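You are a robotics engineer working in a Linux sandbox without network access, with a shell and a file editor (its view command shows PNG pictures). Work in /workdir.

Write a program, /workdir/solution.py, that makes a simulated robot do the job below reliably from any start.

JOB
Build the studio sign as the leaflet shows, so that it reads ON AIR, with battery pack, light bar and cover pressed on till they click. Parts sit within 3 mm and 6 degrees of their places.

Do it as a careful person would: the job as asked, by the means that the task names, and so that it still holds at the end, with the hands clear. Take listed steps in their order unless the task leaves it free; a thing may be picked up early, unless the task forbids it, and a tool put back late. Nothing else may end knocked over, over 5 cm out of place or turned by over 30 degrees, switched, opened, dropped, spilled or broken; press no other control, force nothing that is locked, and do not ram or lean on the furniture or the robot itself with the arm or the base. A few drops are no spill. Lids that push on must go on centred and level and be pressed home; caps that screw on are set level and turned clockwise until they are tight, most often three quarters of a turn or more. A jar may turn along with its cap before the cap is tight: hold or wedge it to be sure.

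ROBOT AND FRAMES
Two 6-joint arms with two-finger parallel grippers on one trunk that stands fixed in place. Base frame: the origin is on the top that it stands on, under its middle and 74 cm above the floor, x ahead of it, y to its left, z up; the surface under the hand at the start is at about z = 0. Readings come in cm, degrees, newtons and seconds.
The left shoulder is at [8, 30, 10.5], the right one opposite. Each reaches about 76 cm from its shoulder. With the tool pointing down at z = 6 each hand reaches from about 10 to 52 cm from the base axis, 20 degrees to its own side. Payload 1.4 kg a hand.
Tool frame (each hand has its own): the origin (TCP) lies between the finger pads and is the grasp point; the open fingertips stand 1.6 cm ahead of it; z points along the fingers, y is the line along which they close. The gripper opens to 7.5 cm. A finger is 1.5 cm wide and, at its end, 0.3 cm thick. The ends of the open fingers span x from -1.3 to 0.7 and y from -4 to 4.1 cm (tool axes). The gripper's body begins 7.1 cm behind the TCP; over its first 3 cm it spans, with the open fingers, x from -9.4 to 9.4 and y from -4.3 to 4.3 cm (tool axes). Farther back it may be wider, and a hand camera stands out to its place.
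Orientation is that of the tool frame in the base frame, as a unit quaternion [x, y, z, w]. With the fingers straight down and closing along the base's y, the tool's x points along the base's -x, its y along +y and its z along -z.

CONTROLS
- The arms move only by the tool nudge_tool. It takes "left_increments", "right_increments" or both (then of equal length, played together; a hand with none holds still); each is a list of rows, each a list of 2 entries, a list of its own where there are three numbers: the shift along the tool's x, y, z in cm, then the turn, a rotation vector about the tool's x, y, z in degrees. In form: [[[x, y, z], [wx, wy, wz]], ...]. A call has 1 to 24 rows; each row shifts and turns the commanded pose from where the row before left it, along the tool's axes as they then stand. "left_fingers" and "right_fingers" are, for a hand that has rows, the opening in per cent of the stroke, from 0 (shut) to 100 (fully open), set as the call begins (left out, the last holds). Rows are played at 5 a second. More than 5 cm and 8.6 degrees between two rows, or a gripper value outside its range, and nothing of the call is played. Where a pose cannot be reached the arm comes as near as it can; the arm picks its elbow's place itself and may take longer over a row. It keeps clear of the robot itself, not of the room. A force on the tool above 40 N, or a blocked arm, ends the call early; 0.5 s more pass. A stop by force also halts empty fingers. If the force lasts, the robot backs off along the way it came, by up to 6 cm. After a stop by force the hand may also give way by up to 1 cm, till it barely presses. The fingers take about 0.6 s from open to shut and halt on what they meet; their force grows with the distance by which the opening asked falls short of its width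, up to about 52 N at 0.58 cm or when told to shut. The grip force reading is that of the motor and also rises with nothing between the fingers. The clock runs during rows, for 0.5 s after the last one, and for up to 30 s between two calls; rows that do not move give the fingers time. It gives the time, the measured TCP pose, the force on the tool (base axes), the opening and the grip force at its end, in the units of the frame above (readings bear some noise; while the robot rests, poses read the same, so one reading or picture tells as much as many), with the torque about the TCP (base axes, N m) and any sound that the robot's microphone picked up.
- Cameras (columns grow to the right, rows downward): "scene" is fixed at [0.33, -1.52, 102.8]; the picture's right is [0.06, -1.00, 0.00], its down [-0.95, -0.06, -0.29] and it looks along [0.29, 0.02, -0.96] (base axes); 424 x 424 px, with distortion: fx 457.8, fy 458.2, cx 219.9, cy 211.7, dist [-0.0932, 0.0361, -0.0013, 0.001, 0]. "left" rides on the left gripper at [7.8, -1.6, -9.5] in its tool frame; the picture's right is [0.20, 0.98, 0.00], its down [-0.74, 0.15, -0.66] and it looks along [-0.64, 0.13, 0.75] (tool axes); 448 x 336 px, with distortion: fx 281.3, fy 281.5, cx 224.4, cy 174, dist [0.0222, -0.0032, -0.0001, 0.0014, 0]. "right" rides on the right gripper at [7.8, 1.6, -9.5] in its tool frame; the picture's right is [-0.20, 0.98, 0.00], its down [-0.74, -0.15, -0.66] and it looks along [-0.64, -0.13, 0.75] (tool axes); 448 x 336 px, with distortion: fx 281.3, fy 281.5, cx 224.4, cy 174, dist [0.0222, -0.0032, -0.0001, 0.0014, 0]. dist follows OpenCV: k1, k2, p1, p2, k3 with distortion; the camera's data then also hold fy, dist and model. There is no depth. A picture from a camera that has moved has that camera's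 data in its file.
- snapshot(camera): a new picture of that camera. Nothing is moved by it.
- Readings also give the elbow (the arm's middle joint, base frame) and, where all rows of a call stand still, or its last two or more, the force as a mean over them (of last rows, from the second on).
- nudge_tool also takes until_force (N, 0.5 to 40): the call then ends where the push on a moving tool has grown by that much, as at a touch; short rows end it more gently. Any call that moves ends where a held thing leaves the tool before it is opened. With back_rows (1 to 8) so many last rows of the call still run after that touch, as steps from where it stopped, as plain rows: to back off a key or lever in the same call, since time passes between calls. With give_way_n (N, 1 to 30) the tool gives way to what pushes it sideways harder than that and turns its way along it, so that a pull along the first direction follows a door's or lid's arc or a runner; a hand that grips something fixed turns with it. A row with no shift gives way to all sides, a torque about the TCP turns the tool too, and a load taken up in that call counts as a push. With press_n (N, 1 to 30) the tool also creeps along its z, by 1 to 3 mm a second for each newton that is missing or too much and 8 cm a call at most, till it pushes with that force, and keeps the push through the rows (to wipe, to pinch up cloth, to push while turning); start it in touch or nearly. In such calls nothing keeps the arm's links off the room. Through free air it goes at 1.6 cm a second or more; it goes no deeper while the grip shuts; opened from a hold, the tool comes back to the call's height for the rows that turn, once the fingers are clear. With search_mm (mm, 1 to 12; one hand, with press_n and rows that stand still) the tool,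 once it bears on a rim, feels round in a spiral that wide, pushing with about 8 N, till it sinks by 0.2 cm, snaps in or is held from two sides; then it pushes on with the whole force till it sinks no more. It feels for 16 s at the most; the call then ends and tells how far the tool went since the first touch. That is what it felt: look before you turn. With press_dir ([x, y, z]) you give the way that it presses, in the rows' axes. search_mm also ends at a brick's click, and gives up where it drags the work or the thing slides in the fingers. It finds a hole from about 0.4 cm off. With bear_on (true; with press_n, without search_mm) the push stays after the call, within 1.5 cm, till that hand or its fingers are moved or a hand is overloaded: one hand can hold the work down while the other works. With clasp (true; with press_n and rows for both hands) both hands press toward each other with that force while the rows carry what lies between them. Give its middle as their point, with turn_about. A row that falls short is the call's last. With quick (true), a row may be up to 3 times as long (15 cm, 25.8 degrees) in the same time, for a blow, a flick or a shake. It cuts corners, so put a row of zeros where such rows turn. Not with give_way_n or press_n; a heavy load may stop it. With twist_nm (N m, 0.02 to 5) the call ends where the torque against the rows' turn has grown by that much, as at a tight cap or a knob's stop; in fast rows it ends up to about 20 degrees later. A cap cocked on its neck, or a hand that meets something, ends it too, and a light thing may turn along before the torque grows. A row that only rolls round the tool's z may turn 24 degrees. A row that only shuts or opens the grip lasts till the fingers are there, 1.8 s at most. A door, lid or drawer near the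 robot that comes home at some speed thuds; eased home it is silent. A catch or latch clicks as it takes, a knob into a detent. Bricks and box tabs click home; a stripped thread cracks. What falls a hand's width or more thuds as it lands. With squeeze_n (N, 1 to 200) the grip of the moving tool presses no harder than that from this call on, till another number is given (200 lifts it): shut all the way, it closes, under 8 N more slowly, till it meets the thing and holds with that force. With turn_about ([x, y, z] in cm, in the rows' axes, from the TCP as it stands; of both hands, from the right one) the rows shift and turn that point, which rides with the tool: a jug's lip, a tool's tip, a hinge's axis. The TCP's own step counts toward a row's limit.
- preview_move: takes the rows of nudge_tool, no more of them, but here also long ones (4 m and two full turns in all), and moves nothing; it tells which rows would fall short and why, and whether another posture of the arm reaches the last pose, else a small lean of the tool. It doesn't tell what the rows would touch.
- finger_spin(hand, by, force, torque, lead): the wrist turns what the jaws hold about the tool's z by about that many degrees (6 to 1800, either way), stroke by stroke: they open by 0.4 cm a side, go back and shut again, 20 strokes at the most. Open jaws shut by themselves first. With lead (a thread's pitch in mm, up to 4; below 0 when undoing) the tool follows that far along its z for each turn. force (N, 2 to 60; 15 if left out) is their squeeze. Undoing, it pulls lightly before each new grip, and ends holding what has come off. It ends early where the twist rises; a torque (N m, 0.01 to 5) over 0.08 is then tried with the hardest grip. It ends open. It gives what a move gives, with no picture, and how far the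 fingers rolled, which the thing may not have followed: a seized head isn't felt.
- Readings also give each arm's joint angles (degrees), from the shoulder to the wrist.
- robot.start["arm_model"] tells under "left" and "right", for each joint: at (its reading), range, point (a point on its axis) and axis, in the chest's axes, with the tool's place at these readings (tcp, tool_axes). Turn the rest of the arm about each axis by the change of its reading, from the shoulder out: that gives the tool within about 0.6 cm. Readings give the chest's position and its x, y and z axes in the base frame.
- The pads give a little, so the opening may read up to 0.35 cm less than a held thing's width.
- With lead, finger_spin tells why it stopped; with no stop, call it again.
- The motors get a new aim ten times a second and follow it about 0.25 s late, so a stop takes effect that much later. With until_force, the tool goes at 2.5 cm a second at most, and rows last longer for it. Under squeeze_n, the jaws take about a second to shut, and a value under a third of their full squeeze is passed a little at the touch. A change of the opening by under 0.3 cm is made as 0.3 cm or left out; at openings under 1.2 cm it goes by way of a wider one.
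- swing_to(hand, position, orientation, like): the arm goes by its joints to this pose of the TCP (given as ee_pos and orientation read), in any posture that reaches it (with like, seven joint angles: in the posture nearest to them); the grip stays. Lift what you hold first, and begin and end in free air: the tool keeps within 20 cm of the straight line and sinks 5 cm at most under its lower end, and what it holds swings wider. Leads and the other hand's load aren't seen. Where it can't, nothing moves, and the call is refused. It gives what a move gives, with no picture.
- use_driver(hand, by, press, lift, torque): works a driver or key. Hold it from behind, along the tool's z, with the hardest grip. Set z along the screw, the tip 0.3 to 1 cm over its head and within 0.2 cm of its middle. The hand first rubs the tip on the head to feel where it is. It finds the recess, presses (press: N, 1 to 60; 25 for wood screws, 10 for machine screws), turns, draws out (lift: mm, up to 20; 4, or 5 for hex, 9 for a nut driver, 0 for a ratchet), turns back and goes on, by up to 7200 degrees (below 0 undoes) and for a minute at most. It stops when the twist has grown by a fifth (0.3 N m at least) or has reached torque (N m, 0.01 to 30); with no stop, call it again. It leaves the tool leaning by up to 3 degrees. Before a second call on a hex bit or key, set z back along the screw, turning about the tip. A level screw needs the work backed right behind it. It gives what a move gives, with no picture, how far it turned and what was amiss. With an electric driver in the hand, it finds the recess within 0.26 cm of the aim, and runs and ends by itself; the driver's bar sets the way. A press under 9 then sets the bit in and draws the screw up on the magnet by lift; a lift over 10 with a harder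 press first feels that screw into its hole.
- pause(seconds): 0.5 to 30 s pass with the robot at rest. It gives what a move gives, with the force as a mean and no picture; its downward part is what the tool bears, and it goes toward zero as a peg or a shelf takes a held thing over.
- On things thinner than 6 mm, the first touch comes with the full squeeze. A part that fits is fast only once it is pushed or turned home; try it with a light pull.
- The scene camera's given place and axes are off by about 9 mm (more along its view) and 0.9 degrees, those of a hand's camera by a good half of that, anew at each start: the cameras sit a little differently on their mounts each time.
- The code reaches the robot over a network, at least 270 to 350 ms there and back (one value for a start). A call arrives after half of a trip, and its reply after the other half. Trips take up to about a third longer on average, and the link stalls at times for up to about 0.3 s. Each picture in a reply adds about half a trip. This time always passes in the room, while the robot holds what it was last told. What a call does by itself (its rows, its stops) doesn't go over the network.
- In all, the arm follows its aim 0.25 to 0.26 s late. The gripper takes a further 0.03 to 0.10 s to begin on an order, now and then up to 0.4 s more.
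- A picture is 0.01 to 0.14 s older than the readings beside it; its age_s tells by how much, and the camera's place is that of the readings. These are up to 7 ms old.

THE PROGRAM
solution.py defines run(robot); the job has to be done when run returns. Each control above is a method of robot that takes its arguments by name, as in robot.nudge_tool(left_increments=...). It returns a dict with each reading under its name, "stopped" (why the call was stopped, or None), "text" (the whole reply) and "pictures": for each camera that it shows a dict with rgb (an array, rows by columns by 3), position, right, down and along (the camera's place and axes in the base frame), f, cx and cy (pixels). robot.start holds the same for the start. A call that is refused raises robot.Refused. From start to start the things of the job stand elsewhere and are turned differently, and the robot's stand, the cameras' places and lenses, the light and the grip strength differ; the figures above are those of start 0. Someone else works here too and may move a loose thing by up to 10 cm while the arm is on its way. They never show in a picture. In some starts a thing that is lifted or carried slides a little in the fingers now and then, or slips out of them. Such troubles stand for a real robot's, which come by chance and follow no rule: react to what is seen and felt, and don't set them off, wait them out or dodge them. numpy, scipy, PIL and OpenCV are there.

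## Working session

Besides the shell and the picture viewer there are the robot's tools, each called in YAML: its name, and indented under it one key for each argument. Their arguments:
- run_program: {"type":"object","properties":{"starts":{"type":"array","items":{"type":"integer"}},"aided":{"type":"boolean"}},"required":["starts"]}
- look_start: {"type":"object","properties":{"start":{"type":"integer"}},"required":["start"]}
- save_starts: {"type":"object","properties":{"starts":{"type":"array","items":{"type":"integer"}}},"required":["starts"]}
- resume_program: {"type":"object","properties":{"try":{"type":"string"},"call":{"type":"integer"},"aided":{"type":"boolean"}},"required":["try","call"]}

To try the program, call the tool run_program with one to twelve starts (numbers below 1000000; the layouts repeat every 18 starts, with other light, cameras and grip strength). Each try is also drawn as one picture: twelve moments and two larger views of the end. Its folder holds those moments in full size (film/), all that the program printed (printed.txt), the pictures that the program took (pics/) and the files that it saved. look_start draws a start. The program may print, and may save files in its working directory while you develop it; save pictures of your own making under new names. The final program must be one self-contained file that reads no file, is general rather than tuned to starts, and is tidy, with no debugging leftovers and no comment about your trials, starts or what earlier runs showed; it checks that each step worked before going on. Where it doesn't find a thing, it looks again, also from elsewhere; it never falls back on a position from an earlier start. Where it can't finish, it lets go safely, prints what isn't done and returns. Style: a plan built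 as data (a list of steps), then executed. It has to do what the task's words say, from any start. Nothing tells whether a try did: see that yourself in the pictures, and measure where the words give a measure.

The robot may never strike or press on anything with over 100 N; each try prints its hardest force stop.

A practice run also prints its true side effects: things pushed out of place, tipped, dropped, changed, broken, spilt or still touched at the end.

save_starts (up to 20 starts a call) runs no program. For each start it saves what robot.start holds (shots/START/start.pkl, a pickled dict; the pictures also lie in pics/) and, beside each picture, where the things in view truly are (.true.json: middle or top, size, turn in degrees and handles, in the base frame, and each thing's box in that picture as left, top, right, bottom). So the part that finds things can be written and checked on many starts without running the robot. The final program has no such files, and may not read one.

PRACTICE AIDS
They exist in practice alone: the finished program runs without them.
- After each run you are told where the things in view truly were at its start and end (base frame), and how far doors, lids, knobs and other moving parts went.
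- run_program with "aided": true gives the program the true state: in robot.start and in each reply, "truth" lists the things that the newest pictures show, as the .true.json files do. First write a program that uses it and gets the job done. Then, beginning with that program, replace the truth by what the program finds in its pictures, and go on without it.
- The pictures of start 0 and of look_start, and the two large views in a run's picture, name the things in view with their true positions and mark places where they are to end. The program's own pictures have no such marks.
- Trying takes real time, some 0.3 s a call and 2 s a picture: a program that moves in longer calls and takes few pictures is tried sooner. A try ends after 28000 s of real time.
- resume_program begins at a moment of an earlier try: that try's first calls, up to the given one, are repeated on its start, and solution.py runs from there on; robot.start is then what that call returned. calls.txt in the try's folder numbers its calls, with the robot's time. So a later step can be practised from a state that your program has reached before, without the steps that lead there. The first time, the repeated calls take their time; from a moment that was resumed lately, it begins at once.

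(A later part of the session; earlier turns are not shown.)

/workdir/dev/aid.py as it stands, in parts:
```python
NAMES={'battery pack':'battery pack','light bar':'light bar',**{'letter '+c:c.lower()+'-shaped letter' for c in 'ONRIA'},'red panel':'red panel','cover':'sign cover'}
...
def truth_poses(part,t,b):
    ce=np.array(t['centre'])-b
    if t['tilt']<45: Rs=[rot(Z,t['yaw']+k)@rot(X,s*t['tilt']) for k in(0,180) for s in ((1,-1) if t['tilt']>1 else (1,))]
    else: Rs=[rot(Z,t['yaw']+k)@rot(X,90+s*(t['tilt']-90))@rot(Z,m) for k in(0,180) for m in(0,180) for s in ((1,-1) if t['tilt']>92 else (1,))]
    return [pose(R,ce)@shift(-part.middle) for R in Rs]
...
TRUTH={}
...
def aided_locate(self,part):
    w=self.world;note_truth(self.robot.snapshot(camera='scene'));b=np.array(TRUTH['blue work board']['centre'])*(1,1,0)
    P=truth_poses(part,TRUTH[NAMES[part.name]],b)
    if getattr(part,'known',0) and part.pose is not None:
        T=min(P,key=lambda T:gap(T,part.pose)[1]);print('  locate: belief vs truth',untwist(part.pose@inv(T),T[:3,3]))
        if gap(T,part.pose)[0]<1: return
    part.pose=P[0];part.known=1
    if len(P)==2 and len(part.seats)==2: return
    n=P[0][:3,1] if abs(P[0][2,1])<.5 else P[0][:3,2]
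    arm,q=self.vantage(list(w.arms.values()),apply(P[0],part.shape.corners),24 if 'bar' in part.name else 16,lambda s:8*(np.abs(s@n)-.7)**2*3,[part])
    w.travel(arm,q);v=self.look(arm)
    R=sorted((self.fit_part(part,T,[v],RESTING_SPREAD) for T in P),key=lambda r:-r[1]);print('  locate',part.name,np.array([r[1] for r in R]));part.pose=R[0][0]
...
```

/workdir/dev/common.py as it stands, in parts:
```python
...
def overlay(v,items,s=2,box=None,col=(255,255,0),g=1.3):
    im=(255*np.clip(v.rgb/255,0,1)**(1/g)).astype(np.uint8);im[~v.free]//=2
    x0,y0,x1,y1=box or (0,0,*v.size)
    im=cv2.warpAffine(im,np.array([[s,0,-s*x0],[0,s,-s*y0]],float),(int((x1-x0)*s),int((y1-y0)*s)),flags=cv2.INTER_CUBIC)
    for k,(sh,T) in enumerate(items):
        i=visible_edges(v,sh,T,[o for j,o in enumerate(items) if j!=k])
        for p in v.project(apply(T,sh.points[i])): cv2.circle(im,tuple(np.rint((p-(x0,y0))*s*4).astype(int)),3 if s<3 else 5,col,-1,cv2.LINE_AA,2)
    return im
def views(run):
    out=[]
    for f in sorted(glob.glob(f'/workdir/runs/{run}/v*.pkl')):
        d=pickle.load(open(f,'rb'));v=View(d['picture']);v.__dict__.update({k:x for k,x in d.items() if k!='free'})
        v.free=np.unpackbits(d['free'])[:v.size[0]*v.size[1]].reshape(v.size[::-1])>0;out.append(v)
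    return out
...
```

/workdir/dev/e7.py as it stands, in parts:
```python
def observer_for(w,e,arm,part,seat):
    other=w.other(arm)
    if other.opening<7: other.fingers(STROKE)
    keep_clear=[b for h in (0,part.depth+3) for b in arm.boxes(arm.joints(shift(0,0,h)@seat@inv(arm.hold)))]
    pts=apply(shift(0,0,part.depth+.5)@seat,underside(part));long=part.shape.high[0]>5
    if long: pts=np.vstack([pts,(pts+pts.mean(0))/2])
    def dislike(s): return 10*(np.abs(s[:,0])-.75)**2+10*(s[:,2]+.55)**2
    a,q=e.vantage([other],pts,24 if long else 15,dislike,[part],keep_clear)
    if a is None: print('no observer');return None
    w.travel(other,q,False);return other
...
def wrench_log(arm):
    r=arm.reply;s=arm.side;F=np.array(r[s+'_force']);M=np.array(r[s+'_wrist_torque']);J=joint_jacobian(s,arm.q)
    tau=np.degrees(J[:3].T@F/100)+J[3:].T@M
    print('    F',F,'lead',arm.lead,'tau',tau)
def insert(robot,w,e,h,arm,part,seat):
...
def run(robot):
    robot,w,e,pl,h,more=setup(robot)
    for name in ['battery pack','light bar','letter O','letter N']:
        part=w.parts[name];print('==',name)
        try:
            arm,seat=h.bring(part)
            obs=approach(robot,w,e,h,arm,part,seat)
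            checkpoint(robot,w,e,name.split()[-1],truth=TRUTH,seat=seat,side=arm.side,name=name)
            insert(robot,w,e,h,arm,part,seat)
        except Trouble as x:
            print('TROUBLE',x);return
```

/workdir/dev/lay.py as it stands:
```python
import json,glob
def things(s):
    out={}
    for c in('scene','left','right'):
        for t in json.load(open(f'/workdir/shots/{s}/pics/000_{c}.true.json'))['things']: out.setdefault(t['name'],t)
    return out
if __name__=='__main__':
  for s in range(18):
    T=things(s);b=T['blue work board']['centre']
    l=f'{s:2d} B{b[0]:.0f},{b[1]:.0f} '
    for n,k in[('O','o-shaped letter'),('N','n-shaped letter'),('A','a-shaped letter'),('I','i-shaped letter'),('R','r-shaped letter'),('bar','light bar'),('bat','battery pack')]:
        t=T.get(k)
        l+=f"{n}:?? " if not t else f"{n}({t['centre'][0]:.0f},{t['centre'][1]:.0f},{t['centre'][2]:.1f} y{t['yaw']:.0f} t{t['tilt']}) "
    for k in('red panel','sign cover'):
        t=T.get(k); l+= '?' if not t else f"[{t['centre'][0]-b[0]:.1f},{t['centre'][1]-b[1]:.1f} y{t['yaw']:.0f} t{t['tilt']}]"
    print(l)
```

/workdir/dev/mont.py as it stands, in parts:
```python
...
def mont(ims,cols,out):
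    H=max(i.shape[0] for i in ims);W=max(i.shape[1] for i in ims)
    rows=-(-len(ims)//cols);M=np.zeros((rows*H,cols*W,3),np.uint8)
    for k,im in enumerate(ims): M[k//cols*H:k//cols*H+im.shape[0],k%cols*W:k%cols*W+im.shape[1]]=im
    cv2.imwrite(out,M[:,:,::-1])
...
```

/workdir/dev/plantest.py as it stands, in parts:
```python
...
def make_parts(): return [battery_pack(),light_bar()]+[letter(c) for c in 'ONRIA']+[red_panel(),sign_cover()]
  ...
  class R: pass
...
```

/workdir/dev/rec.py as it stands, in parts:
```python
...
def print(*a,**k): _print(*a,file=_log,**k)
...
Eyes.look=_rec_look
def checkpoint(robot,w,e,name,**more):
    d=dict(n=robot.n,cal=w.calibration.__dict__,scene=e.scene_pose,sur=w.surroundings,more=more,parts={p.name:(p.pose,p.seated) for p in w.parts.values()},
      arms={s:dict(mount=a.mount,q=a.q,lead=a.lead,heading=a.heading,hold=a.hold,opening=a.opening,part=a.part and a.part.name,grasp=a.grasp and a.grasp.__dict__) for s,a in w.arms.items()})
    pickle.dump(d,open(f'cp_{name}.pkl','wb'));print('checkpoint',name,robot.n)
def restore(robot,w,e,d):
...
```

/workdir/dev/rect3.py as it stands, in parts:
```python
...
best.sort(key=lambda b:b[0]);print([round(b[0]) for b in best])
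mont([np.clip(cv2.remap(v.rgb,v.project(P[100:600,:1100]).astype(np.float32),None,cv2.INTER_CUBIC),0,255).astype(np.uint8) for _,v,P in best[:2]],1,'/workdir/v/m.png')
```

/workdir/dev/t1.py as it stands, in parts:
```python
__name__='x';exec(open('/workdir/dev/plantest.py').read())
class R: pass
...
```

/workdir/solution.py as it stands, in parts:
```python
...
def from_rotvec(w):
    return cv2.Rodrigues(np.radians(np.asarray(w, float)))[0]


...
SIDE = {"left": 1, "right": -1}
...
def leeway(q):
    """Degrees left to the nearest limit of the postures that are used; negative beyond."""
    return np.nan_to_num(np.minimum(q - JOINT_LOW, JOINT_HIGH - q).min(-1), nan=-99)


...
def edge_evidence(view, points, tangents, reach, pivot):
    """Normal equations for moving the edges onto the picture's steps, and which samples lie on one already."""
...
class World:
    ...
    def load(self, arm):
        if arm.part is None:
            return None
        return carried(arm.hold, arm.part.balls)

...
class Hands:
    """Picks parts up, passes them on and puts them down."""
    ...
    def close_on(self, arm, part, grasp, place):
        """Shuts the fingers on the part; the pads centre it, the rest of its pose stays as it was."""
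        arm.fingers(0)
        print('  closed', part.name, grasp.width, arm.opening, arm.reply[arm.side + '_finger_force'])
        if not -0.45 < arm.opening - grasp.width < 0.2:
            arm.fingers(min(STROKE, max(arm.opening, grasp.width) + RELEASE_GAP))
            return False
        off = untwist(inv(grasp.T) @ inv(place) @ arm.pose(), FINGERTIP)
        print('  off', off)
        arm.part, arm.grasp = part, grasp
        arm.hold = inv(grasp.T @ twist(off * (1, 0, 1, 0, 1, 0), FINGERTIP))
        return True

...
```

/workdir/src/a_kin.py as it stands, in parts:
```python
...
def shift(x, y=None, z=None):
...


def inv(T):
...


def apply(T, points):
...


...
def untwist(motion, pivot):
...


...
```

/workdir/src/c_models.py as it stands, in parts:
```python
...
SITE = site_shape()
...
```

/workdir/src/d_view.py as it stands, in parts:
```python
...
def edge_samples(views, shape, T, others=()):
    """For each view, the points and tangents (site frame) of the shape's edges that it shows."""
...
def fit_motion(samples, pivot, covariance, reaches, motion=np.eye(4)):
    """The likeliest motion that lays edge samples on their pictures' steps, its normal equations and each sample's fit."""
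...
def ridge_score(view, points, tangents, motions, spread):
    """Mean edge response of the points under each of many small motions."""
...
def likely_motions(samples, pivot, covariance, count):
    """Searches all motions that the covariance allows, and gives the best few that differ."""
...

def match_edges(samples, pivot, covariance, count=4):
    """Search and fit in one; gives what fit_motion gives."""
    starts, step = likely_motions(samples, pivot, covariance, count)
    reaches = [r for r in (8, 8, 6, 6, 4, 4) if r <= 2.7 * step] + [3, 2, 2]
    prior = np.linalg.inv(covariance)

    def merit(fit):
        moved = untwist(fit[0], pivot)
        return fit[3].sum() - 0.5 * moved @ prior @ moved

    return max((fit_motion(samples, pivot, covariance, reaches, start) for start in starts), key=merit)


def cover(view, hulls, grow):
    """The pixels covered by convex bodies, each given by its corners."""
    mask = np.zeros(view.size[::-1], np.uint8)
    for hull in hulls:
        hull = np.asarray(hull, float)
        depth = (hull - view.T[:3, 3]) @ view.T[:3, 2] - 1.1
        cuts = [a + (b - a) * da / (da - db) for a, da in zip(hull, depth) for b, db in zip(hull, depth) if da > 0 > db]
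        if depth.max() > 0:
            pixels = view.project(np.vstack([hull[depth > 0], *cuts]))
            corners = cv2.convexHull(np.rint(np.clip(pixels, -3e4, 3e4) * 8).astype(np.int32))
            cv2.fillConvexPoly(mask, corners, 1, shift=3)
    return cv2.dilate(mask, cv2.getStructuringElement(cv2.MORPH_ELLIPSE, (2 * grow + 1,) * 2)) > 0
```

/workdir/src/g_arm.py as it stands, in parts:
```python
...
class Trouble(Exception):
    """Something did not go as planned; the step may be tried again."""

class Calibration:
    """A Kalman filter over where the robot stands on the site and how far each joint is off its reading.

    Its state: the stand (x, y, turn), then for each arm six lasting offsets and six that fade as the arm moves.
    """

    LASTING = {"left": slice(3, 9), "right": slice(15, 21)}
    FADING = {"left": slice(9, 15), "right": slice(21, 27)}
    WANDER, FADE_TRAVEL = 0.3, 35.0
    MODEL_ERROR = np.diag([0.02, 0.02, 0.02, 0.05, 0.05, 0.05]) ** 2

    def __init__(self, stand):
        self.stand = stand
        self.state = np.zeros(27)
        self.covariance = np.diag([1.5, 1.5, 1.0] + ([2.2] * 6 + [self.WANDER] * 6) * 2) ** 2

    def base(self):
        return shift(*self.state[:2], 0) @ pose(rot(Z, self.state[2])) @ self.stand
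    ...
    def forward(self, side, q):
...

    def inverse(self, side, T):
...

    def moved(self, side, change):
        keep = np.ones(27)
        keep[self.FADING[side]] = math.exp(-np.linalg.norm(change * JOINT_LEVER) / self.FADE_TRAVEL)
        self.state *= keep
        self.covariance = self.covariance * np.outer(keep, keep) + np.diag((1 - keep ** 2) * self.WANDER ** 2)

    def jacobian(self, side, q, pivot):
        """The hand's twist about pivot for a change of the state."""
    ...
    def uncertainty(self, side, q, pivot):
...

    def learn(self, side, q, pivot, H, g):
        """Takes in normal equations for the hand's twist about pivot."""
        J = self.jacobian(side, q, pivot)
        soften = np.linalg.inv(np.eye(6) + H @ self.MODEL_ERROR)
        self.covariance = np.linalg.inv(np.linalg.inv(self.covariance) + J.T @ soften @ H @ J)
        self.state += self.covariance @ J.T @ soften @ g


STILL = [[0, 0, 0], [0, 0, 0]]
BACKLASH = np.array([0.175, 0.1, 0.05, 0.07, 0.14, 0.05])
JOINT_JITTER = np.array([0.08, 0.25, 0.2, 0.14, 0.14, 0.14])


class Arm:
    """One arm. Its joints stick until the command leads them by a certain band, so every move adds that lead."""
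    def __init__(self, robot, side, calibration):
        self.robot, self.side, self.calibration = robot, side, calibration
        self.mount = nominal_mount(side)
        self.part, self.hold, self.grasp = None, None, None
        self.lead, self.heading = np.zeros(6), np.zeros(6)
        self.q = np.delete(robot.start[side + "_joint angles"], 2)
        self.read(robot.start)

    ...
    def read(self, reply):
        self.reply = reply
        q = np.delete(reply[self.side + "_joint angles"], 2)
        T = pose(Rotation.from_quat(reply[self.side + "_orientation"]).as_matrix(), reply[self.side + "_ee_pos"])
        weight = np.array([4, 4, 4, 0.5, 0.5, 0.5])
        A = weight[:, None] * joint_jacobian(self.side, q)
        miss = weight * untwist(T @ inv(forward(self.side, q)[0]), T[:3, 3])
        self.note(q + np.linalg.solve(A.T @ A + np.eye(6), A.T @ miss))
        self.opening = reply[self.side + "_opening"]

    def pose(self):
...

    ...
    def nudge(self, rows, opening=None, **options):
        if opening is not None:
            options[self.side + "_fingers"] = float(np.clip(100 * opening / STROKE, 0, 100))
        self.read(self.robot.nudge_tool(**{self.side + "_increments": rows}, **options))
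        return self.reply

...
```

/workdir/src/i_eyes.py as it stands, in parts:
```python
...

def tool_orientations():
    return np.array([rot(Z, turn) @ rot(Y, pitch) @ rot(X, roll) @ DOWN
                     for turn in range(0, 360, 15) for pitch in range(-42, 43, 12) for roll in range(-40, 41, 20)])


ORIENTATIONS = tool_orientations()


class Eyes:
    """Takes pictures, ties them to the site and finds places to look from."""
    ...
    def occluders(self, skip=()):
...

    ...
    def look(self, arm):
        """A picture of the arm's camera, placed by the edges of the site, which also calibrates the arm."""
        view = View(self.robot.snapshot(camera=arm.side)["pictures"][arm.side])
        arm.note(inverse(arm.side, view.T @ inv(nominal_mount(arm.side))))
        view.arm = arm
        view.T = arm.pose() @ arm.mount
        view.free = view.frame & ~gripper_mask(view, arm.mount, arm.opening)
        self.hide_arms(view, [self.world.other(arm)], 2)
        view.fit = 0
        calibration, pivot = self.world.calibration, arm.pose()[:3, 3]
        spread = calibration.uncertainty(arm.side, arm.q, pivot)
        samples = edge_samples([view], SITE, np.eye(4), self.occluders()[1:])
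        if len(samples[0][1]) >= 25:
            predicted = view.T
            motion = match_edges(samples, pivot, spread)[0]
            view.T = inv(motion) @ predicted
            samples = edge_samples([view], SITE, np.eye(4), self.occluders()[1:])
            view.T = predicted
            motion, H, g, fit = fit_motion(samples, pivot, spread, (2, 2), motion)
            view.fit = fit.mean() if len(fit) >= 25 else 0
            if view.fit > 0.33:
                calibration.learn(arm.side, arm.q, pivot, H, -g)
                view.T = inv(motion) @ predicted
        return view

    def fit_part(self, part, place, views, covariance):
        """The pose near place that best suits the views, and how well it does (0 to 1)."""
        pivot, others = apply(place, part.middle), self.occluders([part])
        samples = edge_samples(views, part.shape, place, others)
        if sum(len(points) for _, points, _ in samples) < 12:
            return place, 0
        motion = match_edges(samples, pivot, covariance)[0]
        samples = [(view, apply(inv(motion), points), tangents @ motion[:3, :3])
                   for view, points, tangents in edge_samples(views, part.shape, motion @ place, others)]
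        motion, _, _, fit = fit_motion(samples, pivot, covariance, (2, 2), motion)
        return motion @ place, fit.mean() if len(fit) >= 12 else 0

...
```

View /workdir/runs/013_start1/film.png

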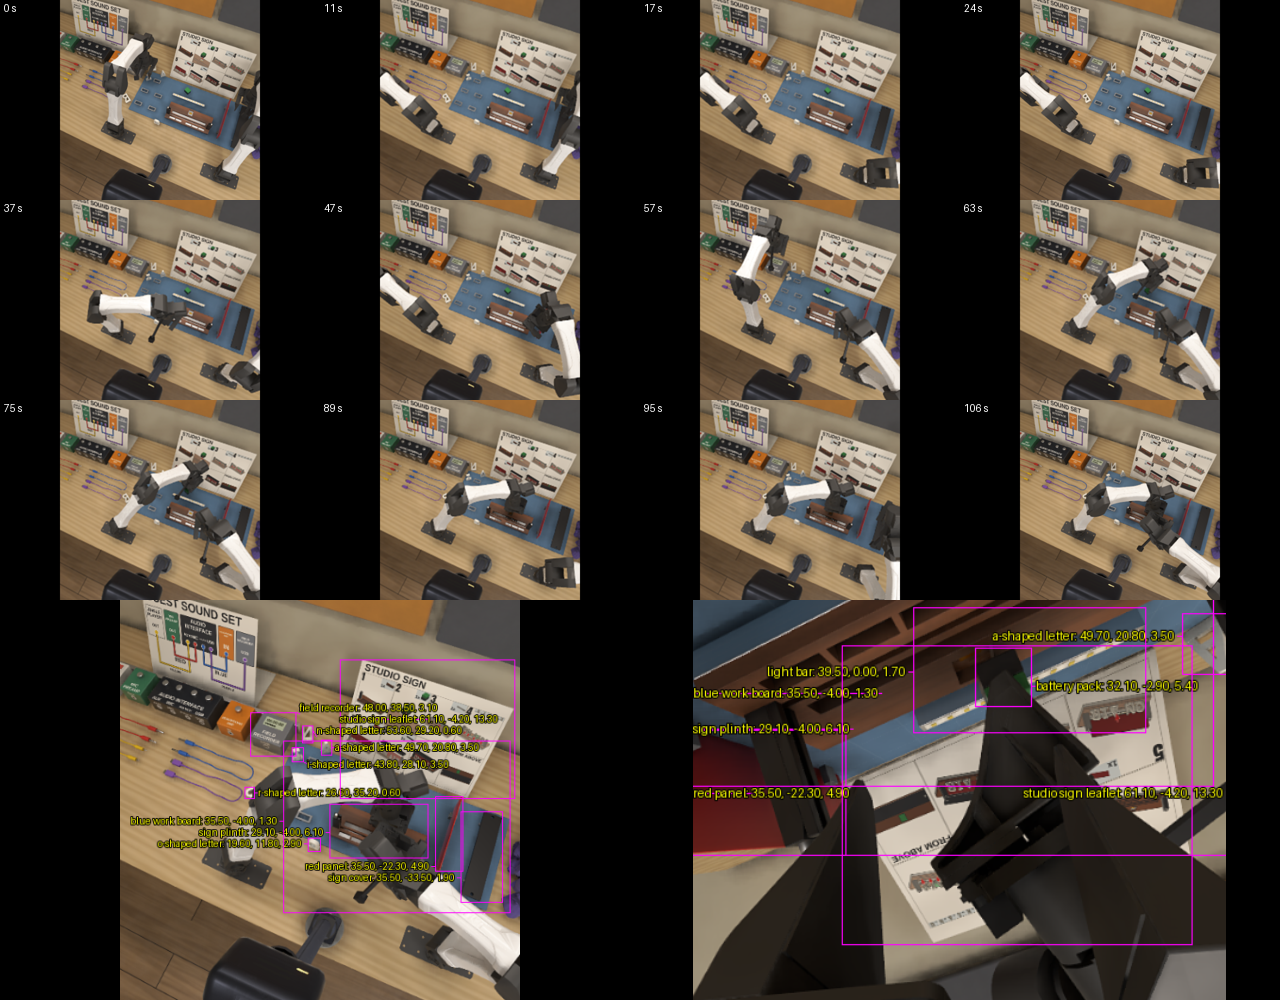

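```bash
cd /workdir; cat > dev/sv.py <<'E'
__name__='x';exec(open('/workdir/dev/plantest.py').read())
PARTS={p.name:p for p in make_parts()}
V=views(sys.argv[1]);sc=float(sys.argv[2]);cols=int(sys.argv[3]);ims=[]
for i in sys.argv[4:]:
    v=V[int(i)];it=[(SITE,np.eye(4))]+[(PARTS[n].shape,T) for n,T in {**getattr(v,'parts',{}),**getattr(v,'held',{})}.items()]
    im=overlay(v,it,sc);cv2.putText(im,f"{i} {getattr(v,'side','')} c{getattr(v,'call',0)} {v.fit:.2f}",(4,18),0,.6,(0,255,255),2);ims.append(im)
mont(ims,cols,'/workdir/v/m.png')
E
python3 dev/sv.py 013_start1 1.5 3 0 1 2 3 7 9
```

```text
(no output)
```

View /workdir/v/m.png

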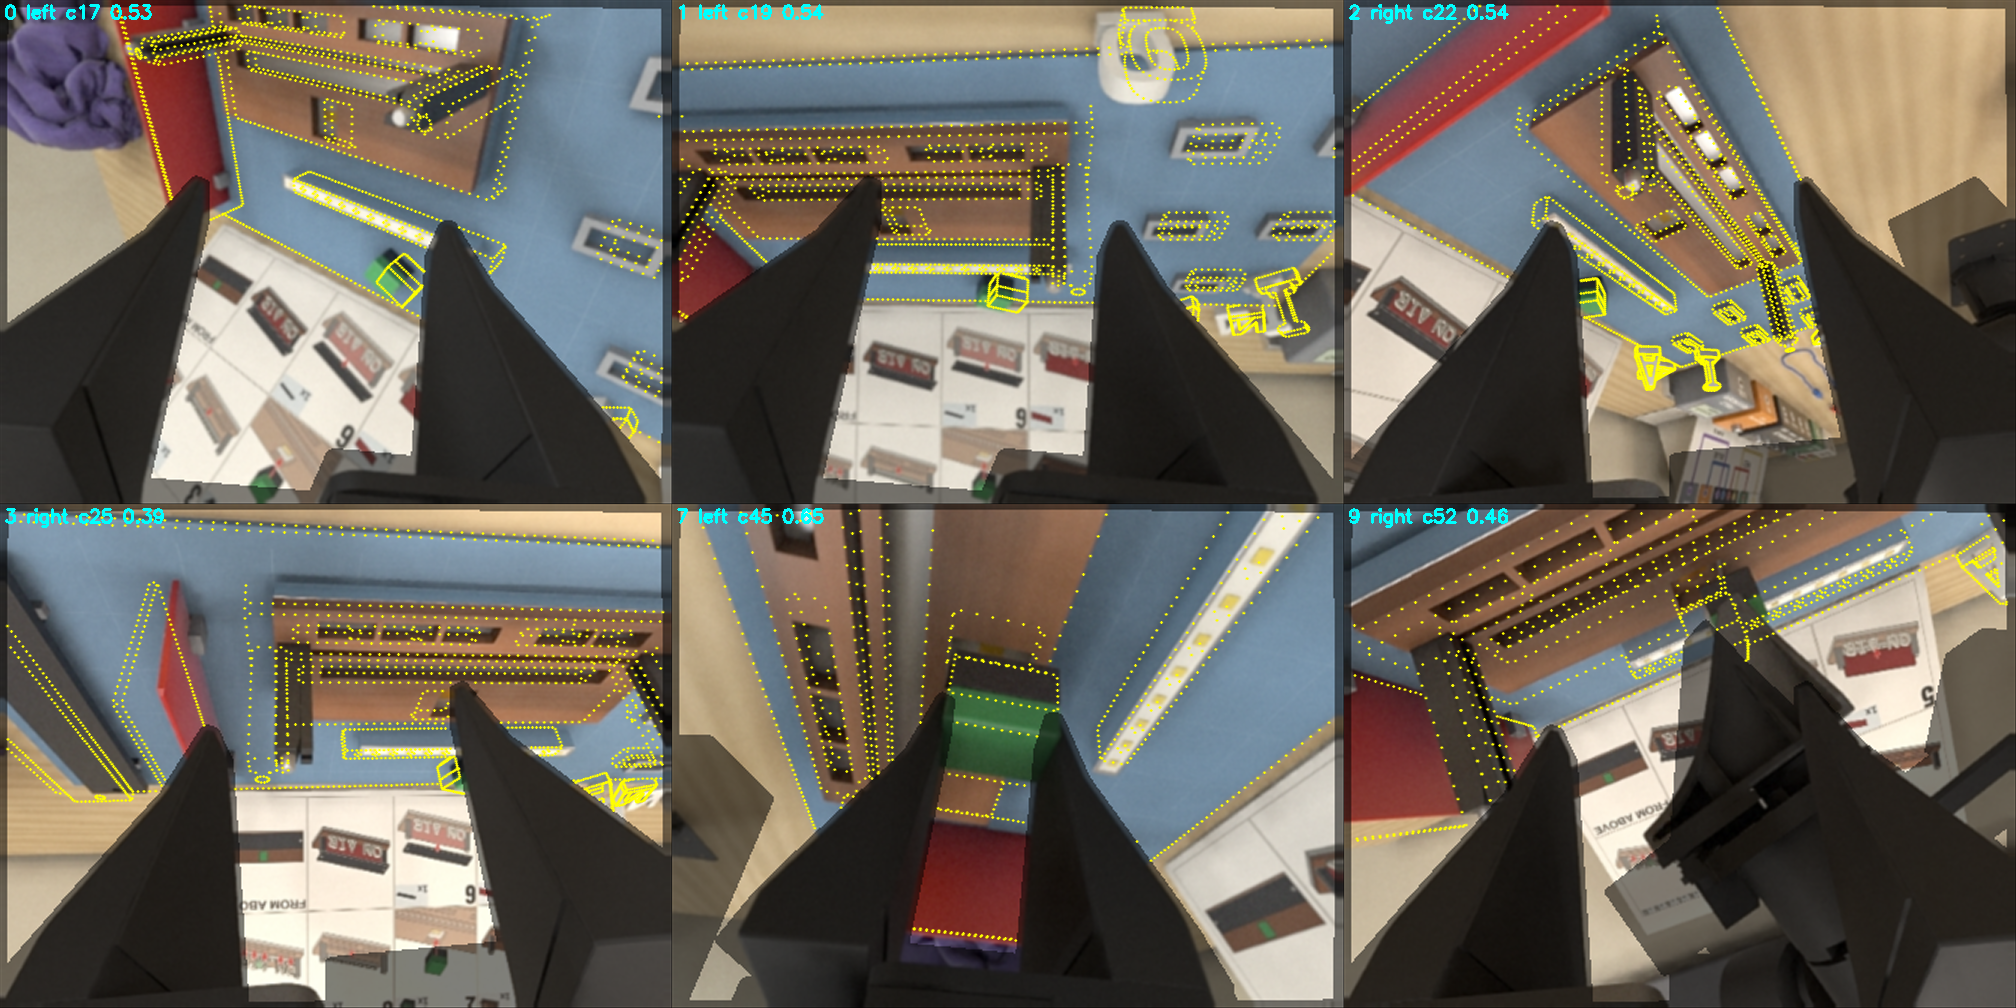

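```bash
cd /workdir; python3 - <<'E'
p='/workdir/src/d_view.py';s=open(p).read()
a=s.index("def match_edges");b=s.index("def cover")
s=s[:a]+'''def slid_motions(samples, motion, covariance):
    """Long edges fit anywhere along themselves: gives the motions slid along them that suit the other edges best."""
    tangents = np.vstack([t for _, _, t in samples])
    found = []
    for along in np.linalg.eigh(tangents.T @ tangents)[1].T[1:]:
        across = [(view, apply(motion, p[keep]), t[keep] @ motion[:3, :3].T)
                  for view, p, t in samples for keep in [np.abs(t @ along) < 0.8] if keep.any()]
        along = motion[:3, :3] @ along
        reach = min(4.0, 4 * math.sqrt(along @ covariance[:3, :3] @ along))
        slides = np.array([shift(s * along) for s in np.arange(-reach, reach, 0.04)])
        if across and reach > 0.15:
            score = sum(len(p) * ridge_score(view, p, t, slides, 1) for view, p, t in across)
            if np.linalg.norm(slides[score.argmax(), :3, 3]) > 0.1:
                found.append(slides[score.argmax()] @ motion)
    return found


def match_edges(samples, pivot, covariance, count=5):
    """Search and fit in one; gives what fit_motion gives."""
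    starts, step = likely_motions(samples, pivot, covariance, count)
    reaches = [r for r in (8, 8, 6, 6, 4, 4) if r <= 2.7 * step] + [3, 2, 2]
    prior = np.linalg.inv(covariance)

    def merit(fit):
        moved = untwist(fit[0], pivot)
        return fit[3].sum() - 0.5 * moved @ prior @ moved

    best = max((fit_motion(samples, pivot, covariance, reaches, start) for start in starts), key=merit)
    return max([best] + [fit_motion(samples, pivot, covariance, (3, 3, 2, 2), start)
                         for start in slid_motions(samples, best[0], covariance)], key=merit)


'''+s[b:]
open(p,'w').write(s)
E
cat > dev/t2.py <<'E'
__name__='x';exec(open('/workdir/dev/plantest.py').read())
PARTS={p.name:p for p in make_parts()}
rng=np.random.default_rng(0)
def classes(samples,fit):
    t=np.abs(np.vstack([t for _,_,t in samples])).argmax(1)
    return np.array([fit[t==k].mean() if (t==k).sum()>5 else -1 for k in range(3)]),np.bincount(t,minlength=3)
for run in('013_start1','013_start3','013_start14'):
  for i,v in enumerate(views(run)):
    oth=[(PARTS[n].shape,T) for n,T in {**v.parts,**v.held}.items()];piv=apply(v.T,(0,0,12))
    s=edge_samples([v],SITE,np.eye(4),oth);f0=fit_motion(s,piv,np.eye(6)*1e-6,(2,))[3];t=time.time()
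    m,H,g,f=match_edges(s,piv,np.diag([.6,.6,.4,.5,.5,.5])**2)
    print(run,i,'%.2f %.2f'%(f0.mean(),f.mean()),classes(s,f0)[0],*classes(s,f),untwist(m,piv),'%.1f'%(time.time()-t))
E
python3 dev/t2.py
```

```text
013_start1 0 0.53 0.79 [0.18 0.73 0.32] [0.81 0.82 0.69] [158 491 198] [ 0.03 -1.35 -0.08 -0.3  -0.07 -0.23] 0.2
013_start1 1 0.54 0.70 [0.17 0.68 0.29] [0.74 0.74 0.5 ] [156 706 166] [ 0.09 -1.24 -0.11 -0.16 -0.06 -0.14] 0.2
013_start1 2 0.54 0.74 [0.62 0.53 0.47] [0.55 0.84 0.63] [239 720 212] [ 0.12  0.85 -1.    0.77  0.48 -0.58] 0.1
013_start1 3 0.39 0.77 [0.2  0.42 0.42] [0.83 0.81 0.55] [106 609 153] [ 0.1   1.23 -0.53  1.21 -0.2  -0.16] 0.2
013_start1 4 0.99 0.99 [-1.    0.99 -1.  ] [-1.    0.99 -1.  ] [ 0 58  0] [ 0.  0.  0. -0. -0.  0.] 0.1
013_start1 5 0.98 0.98 [-1.    0.98 -1.  ] [-1.    0.98 -1.  ] [ 0 46  0] [-0.   -0.   -0.   -0.01  0.    0.01] 0.1
013_start1 6 0.99 0.99 [-1.    0.99 -1.  ] [-1.    0.99 -1.  ] [ 0 50  0] [ 0.    0.    0.   -0.01 -0.    0.01] 0.1
013_start1 7 0.66 0.72 [0.1  0.74 0.14] [0.57 0.75 0.07] [ 40 322   7] [-0.02 -1.2  -0.02 -0.1  -0.11 -0.02] 0.1
013_start1 8 0.69 0.72 [0.18 0.75 0.15] [0.49 0.75 0.4 ] [ 32 297   6] [-0.01 -1.16 -0.01 -0.04 -0.05  0.01] 0.1
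013_start1 9 0.47 0.69 [0.17 0.45 0.67] [0.58 0.71 0.67] [ 39 327  94] [-0.47  0.27 -0.63  0.01 -0.4  -0.09] 0.2
013_start3 0 0.83 0.83 [0.81 0.85 0.78] [0.81 0.85 0.78] [119 518 117] [ 0.01 -0.   -0.    0.    0.01 -0.02] 0.1
013_start3 1 0.74 0.74 [0.79 0.75 0.64] [0.79 0.76 0.63] [147 656 168] [ 0.02  0.    0.02  0.01  0.06 -0.03] 0.1
013_start3 2 0.71 0.81 [0.7  0.78 0.51] [0.8  0.83 0.71] [248 771 213] [-0.11  0.2  -0.12 -0.04 -0.25 -0.31] 0.2
013_start3 3 0.82 0.82 [0.91 0.84 0.63] [0.91 0.84 0.64] [ 99 513 117] [-0.    0.01  0.01 -0.01  0.04 -0.02] 0.1
013_start3 4 0.92 0.99 [-1.    0.92 -1.  ] [-1.    0.99 -1.  ] [ 0 22  0] [ 0.    0.    0.   -0.16 -0.    0.14] 0.1
013_start3 5 0.46 0.98 [-1.    0.46 -1.  ] [-1.    0.98 -1.  ] [ 0 22  0] [ 0.06  0.    0.03 -0.18 -0.01  0.16] 0.1
013_start3 6 0.85 0.85 [ 0.71  0.87 -1.  ] [ 0.68  0.87 -1.  ] [ 14 121   1] [-0.   -0.01 -0.01  0.11 -0.05  0.1 ] 0.1
013_start3 7 0.78 0.79 [-1.    0.79 -1.  ] [-1.   0.8 -1. ] [  4 139   1] [-0.   -0.02  0.    0.02 -0.02  0.01] 0.1
013_start3 8 0.71 0.71 [0.7  0.74 0.57] [0.7  0.75 0.55] [113 491  88] [-0.01 -0.01  0.03  0.02  0.06  0.04] 0.1
013_start14 0 0.65 0.80 [0.32 0.78 0.65] [0.82 0.82 0.75] [163 452 194] [ 0.07  0.8  -0.04 -0.61  0.15 -0.21] 0.1
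013_start14 1 0.67 0.74 [0.61 0.75 0.36] [0.8  0.77 0.54] [133 504 115] [ 0.01  0.17  0.12 -0.27  0.18 -0.25] 0.1
013_start14 2 0.82 0.82 [0.82 0.85 0.71] [0.81 0.85 0.71] [210 702 207] [-0.    0.01  0.   -0.02 -0.   -0.01] 0.2
013_start14 3 0.69 0.77 [0.64 0.7  0.69] [0.86 0.76 0.7 ] [104 537 108] [ 0.16 -0.04  0.06  0.18  0.69  0.09] 0.1
013_start14 4 0.70 0.71 [ 0.87  0.65 -1.  ] [ 0.88  0.66 -1.  ] [23 70  4] [ 0.05  0.   -0.05  0.09  0.06  0.07] 0.1
013_start14 5 0.76 0.77 [ 0.91  0.71 -1.  ] [ 0.92  0.72 -1.  ] [25 69  4] [ 0.06  0.02 -0.08  0.12  0.08  0.07] 0.1
013_start14 6 0.73 0.83 [ 0.29  0.79 -1.  ] [ 0.75  0.84 -1.  ] [ 30 233   2] [-0.06 -0.15  0.19 -0.14  0.47  0.04] 0.1
013_start14 7 0.67 0.68 [ 0.39  0.7  -1.  ] [ 0.38  0.71 -1.  ] [ 27 278   3] [-0.05 -0.22  0.1  -0.04  0.19  0.05] 0.1
013_start14 8 0.74 0.75 [0.71 0.78 0.63] [0.73 0.78 0.63] [ 95 326  82] [-0.04  0.02  0.12  0.04  0.22 -0.03] 0.1
013_start14 9 0.68 0.69 [ 0.34  0.72 -1.  ] [ 0.47  0.72 -1.  ] [ 27 267   4] [-0.02 -0.25  0.06 -0.01  0.23  0.  ] 0.1
013_start14 10 0.74 0.75 [0.68 0.78 0.64] [0.69 0.8  0.64] [104 330  84] [-0.03  0.03  0.12  0.04  0.23 -0.04] 0.1
013_start14 11 0.67 0.70 [0.24 0.72 0.49] [0.54 0.72 0.25] [ 30 292   7] [-0.04 -0.2   0.1  -0.14  0.36 -0.1 ] 0.1
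013_start14 12 0.75 0.76 [0.7  0.79 0.66] [0.71 0.8  0.65] [104 333  86] [-0.02  0.02  0.1   0.05  0.22 -0.03] 0.1
```

```bash
cd /workdir; python3 - <<'E'
p='/workdir/src/i_eyes.py';s=open(p).read()
a=s.index("        view.fit = 0\n");b=s.index("    def fit_part")
s=s[:a]+'''        calibration, pivot, predicted = self.world.calibration, arm.pose()[:3, 3], view.T
        spread = calibration.uncertainty(arm.side, arm.q, pivot) + SURPRISE
        samples = edge_samples([view], SITE, np.eye(4), self.occluders()[1:])
        view.fit = 0
        if len(samples[0][1]) >= 20:
            motion = match_edges(samples, pivot, spread)[0]
            view.T = inv(motion) @ predicted
            _, points, tangents = edge_samples([view], SITE, np.eye(4), self.occluders()[1:])[0]
            fit = edge_evidence(view, points, tangents, 2, pivot)[2]
            view.T = predicted
            axis = np.abs(tangents).argmax(1)
            sound = np.array([fit[axis == k].sum() > 3 + 0.33 * (axis == k).sum() for k in range(3)])[axis]
            if sound.sum() >= max(15, len(sound) / 2):
                _, H, g, _ = fit_motion([(view, points[sound], tangents[sound])], pivot, spread, (2, 2), motion)
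                calibration.learn(arm.side, arm.q, pivot, H, -g)
                view.T, view.fit = arm.pose() @ arm.mount, fit.mean()
        return view

'''+s[b:]
s=s.replace('''ORIENTATIONS = tool_orientations()
''','''ORIENTATIONS = tool_orientations()
SURPRISE = np.diag([0.2, 0.2, 0.2, 0.25, 0.25, 0.25]) ** 2
''')
open(p,'w').write(s)
p='/workdir/src/g_arm.py';s=open(p).read()
s=s.replace('''        soften = np.linalg.inv(np.eye(6) + H @ self.MODEL_ERROR)
''','''        expected = H + H @ self.uncertainty(side, q, pivot) @ H + 1e-3 * np.eye(6)
        self.covariance = self.covariance * np.clip(g @ np.linalg.solve(expected, g) / 15, 1, 6)
        soften = np.linalg.inv(np.eye(6) + H @ self.MODEL_ERROR)
''')
s=s.replace("np.diag([0.02, 0.02, 0.02, 0.05, 0.05, 0.05]) ** 2","np.diag([0.01, 0.01, 0.01, 0.03, 0.03, 0.03]) ** 2")
s=s.replace('''        self.covariance = self.covariance * np.outer(keep, keep) + np.diag((1 - keep ** 2) * self.WANDER ** 2)
''','''        self.covariance = self.covariance * np.outer(keep, keep) + np.diag((1 - keep ** 2) * self.WANDER ** 2)
        self.covariance[self.FADING[side], self.FADING[side]] += np.diag(np.minimum(np.abs(change), BACKLASH) ** 2 / 4)
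''')
s=s.replace("BACKLASH = np.array([0.175, 0.1, 0.05, 0.07, 0.14, 0.05])\n","")
s=s.replace('''class Calibration:''','''BACKLASH = np.array([0.175, 0.1, 0.05, 0.07, 0.14, 0.05])


class Calibration:''')
open(p,'w').write(s)
p='/workdir/dev/rec.py';s=open(p).read()
s=s.replace("def checkpoint(robot,w,e,name,**more):","def checkpoint(robot,w,e,tag,**more):").replace("open(f'cp_{name}.pkl','wb'));print('checkpoint',name,robot.n)","open(f'cp_{tag}.pkl','wb'));print('checkpoint',tag,robot.n)")
s+='''
_follow=Arm.follow;_moves=open('moves.txt','w',buffering=1)
def _rec_follow(self,postures,*a,**k):
    q0,h0,l0=self.q,self.heading,self.lead;r=_follow(self,postures,*a,**k);R=self.reply;s=self.side
    _moves.write(repr([self.robot.n if hasattr(self.robot,'n') else 0,s,len(postures),int(k.get('touching',0))]+[np.round(x,3).tolist() for x in (q0,postures[-1],self.q,h0,self.heading,l0,self.lead,R[s+'_force'],R[s+'_wrist_torque'])])+'\\n');return r
Arm.follow=_rec_follow
'''
open(p,'w').write(s)
E
cat > dev/mock.py <<'E'
"""kinematic stand-in: python3 dev/mock.py starts..."""
import sys,os,time,pickle,traceback;sys.path.insert(0,'/workdir/dev')
from lay import things
os.makedirs('/tmp/mock%d'%os.getpid(),exist_ok=True);os.chdir('/tmp/mock%d'%os.getpid())
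exec(open('/workdir/solution.py').read())
VERB=os.environ.get('V')
def print(*a,**k):
    if VERB or str(a[0]).startswith('TROUBLE') or 'no observer' in str(a[0]): _print(*a,**k)
keep=lambda *a,**k:None
Arm.band=lambda s:np.zeros(6);BACKLASH=np.zeros(6)
class Mock:
    class Refused(Exception): pass
    def __init__(s,n):
        s.start=pickle.load(open(f'/workdir/shots/{n}/start.pkl','rb'));s.truth=list(things(n).values());s.start['truth']=s.truth
        s.T={h:forward(h,np.delete(s.start[h+'_joint angles'],2))[0] for h in SIDE};s.open={h:7.5 for h in SIDE};s.t=0;s.pics=0;s.calls=0;s.width=0
    def reply(s):
        r=dict(t=round(s.t),stopped=None,text='click',truth=s.truth)
        for h,T in s.T.items():
            q=inverse(h,T);assert leeway(q)>-4,(h,q)
            r.update({h+'_joint angles':np.insert(q,2,0),h+'_ee_pos':T[:3,3],h+'_orientation':Rotation.from_matrix(T[:3,:3]).as_quat(),h+'_opening':s.open[h],h+'_force':[0,0,0],h+'_wrist_torque':[0,0,0],h+'_finger_force':0})
        return r
    def nudge_tool(s,**k):
        s.calls+=1
        for h in SIDE:
            rows=k.get(h+'_increments',[]);assert len(rows)<=24;s.t+=.2*len(rows)+.45
            for a,b in rows: assert np.linalg.norm(a)<=5 and np.linalg.norm(b)<=8.6;s.T[h]=s.T[h]@pose(from_rotvec(b),a)
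            if h+'_fingers' in k: s.open[h]=k[h+'_fingers']*.075 or s.width
        return s.reply()
    def snapshot(s,camera): s.pics+=1;s.t+=.3;return dict(truth=s.truth)
class V0: fit=1
def look(self,arm):
    self.robot.snapshot(camera=arm.side);c=self.world.calibration;c.learn(arm.side,arm.q,arm.pose()[:3,3],np.eye(6)*100,np.zeros(6));return V0()
Eyes.look=look;Eyes.calibrate_mount=lambda s,a:1;Eyes.fit_part=lambda s,p,T,v,c:(T,1)
def find_site(s): s.world.calibration.stand=shift(-np.array(TRUTH['blue work board']['centre'])*(1,1,0))
Eyes.find_site=find_site
_close=Hands.close_on
def close_on(s,arm,part,grasp,place): M.width=grasp.width;return _close(s,arm,part,grasp,place)
Hands.close_on=close_on
def locate(s,part):
    if part.pose is None: raise Trouble('unknown '+part.name)
    if not hasattr(part,'known'):
        P=truth_poses(part,TRUTH[NAMES[part.name]],np.array(TRUTH['blue work board']['centre'])*(1,1,0));part.pose=P[RNG.integers(len(P))];part.known=1
Eyes.locate=locate
for n in sys.argv[1:]:
    n=int(n);RNG=np.random.default_rng(n);M=Mock(n%18);TRUTH.clear();t=time.time()
    try: run(M)
    except Exception: _print(traceback.format_exc()[-700:])
    _print('start',n,'t',round(M.t),'calls',M.calls,'pics',M.pics,'cpu',round(time.time()-t),flush=True)
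E
cat > dev/mockall.sh <<'E'
cd /workdir; export OMP_NUM_THREADS=1 OPENBLAS_NUM_THREADS=1; B=${1:-0}
python3 dev/mock.py $(seq $B $((B+8))) > /tmp/a.txt 2>&1 & python3 dev/mock.py $(seq $((B+9)) $((B+17))) > /tmp/b.txt 2>&1; wait; cat /tmp/a.txt /tmp/b.txt
E
sed -i "s/for name in \['battery pack','light bar','letter O','letter N'\]:/for name in w.parts:/" dev/e7.py
cat src/*.py dev/rec.py dev/aid.py dev/e7.py > solution.py; time sh dev/mockall.sh
```

```text
start 0 t 587 calls 226 pics 57 cpu 11
>", line 1676, in bring
  File "<string>", line 1606, in pick_up
  File "<string>", line 1154, in travel
  File "<string>", line 1158, in travel
  File "<string>", line 1019, in sweep
  File "<string>", line 1730, in _rec_follow
  File "<string>", line 1005, in follow
  File "<string>", line 993, in command
  File "<string>", line 980, in nudge
  File "<string>", line 1706, in g
  File "/workdir/dev/mock.py", line 28, in nudge_tool
    return s.reply()
           ~~~~~~~^^
  File "/workdir/dev/mock.py", line 19, in reply
    q=inverse(h,T);assert leeway(q)>-4,(h,q)
                          ^^^^^^^^^^^^
AssertionError: ('right', array([-168.51,  -11.7 ,   77.34,  215.87,   59.96, -168.88]))

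start 1 t 173 calls 67 pics 19 cpu 6
TROUBLE no free way for the left arm
start 2 t 183 calls 66 pics 17 cpu 5
start 3 t 563 calls 220 pics 57 cpu 13
TROUBLE no free way for the right arm
start 4 t 329 calls 125 pics 31 cpu 8
start 5 t 531 calls 199 pics 51 cpu 12
Traceback (most recent call last):
  File "/workdir/dev/mock.py", line 46, in <module>
    try: run(M)
         ~~~^^^
  File "<string>", line 1822, in run
  File "<string>", line 1774, in setup
  File "<string>", line 1157, in travel
Trouble: no free way for the left arm

start 6 t 18 calls 4 pics 1 cpu 0
TROUBLE no free way for the right arm
start 7 t 206 calls 79 pics 22 cpu 6
Traceback (most recent call last):
  File "/workdir/dev/mock.py", line 46, in <module>
    try: run(M)
         ~~~^^^
  File "<string>", line 1822, in run
  File "<string>", line 1774, in setup
  File "<string>", line 1157, in travel
Trouble: no free way for the left arm

start 8 t 18 calls 4 pics 1 cpu 0
start 9 t 584 calls 222 pics 57 cpu 14
TROUBLE no free way for the right arm
start 10 t 277 calls 105 pics 27 cpu 7
Traceback (most recent call last):
  File "/workdir/dev/mock.py", line 46, in <module>
    try: run(M)
         ~~~^^^
  File "<string>", line 1822, in run
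  File "<string>", line 1774, in setup
  File "<string>", line 1157, in travel
Trouble: no free way for the left arm

start 11 t 18 calls 4 pics 1 cpu 0
TROUBLE no free way for the right arm
start 12 t 50 calls 15 pics 5 cpu 1
TROUBLE unknown battery pack
start 13 t 36 calls 8 pics 4 cpu 0
ine 1827, in run
  File "<string>", line 1795, in approach
  File "<string>", line 1788, in observer_for
  File "<string>", line 1158, in travel
  File "<string>", line 1019, in sweep
  File "<string>", line 1730, in _rec_follow
  File "<string>", line 1005, in follow
  File "<string>", line 993, in command
  File "<string>", line 980, in nudge
  File "<string>", line 1706, in g
  File "/workdir/dev/mock.py", line 28, in nudge_tool
    return s.reply()
           ~~~~~~~^^
  File "/workdir/dev/mock.py", line 19, in reply
    q=inverse(h,T);assert leeway(q)>-4,(h,q)
                          ^^^^^^^^^^^^
AssertionError: ('right', array([-130.87,  -28.42,   92.27,  213.71,   49.  ,  164.14]))

start 14 t 211 calls 77 pics 20 cpu 6
ine 1827, in run
  File "<string>", line 1795, in approach
  File "<string>", line 1788, in observer_for
  File "<string>", line 1158, in travel
  File "<string>", line 1019, in sweep
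  File "<string>", line 1730, in _rec_follow
  File "<string>", line 1005, in follow
  File "<string>", line 993, in command
  File "<string>", line 980, in nudge
  File "<string>", line 1706, in g
  File "/workdir/dev/mock.py", line 28, in nudge_tool
    return s.reply()
           ~~~~~~~^^
  File "/workdir/dev/mock.py", line 19, in reply
    q=inverse(h,T);assert leeway(q)>-4,(h,q)
                          ^^^^^^^^^^^^
AssertionError: ('right', array([-142.63,   -4.16,   70.53,  200.52,   45.63, -157.55]))

start 15 t 399 calls 150 pics 37 cpu 10
TROUBLE no free way for the left arm
start 16 t 167 calls 64 pics 17 cpu 5
ine 1827, in run
  File "<string>", line 1795, in approach
  File "<string>", line 1788, in observer_for
  File "<string>", line 1158, in travel
  File "<string>", line 1019, in sweep
  File "<string>", line 1730, in _rec_follow
  File "<string>", line 1005, in follow
  File "<string>", line 993, in command
  File "<string>", line 980, in nudge
  File "<string>", line 1706, in g
  File "/workdir/dev/mock.py", line 28, in nudge_tool
    return s.reply()
           ~~~~~~~^^
  File "/workdir/dev/mock.py", line 19, in reply
    q=inverse(h,T);assert leeway(q)>-4,(h,q)
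                          ^^^^^^^^^^^^
AssertionError: ('right', array([-145.34,   -4.45,   70.97,  208.7 ,   53.82, -168.15]))

start 17 t 271 calls 99 pics 25 cpu 7
real	1m2.751s
user	1m52.422s
sys	0m0.389s
```

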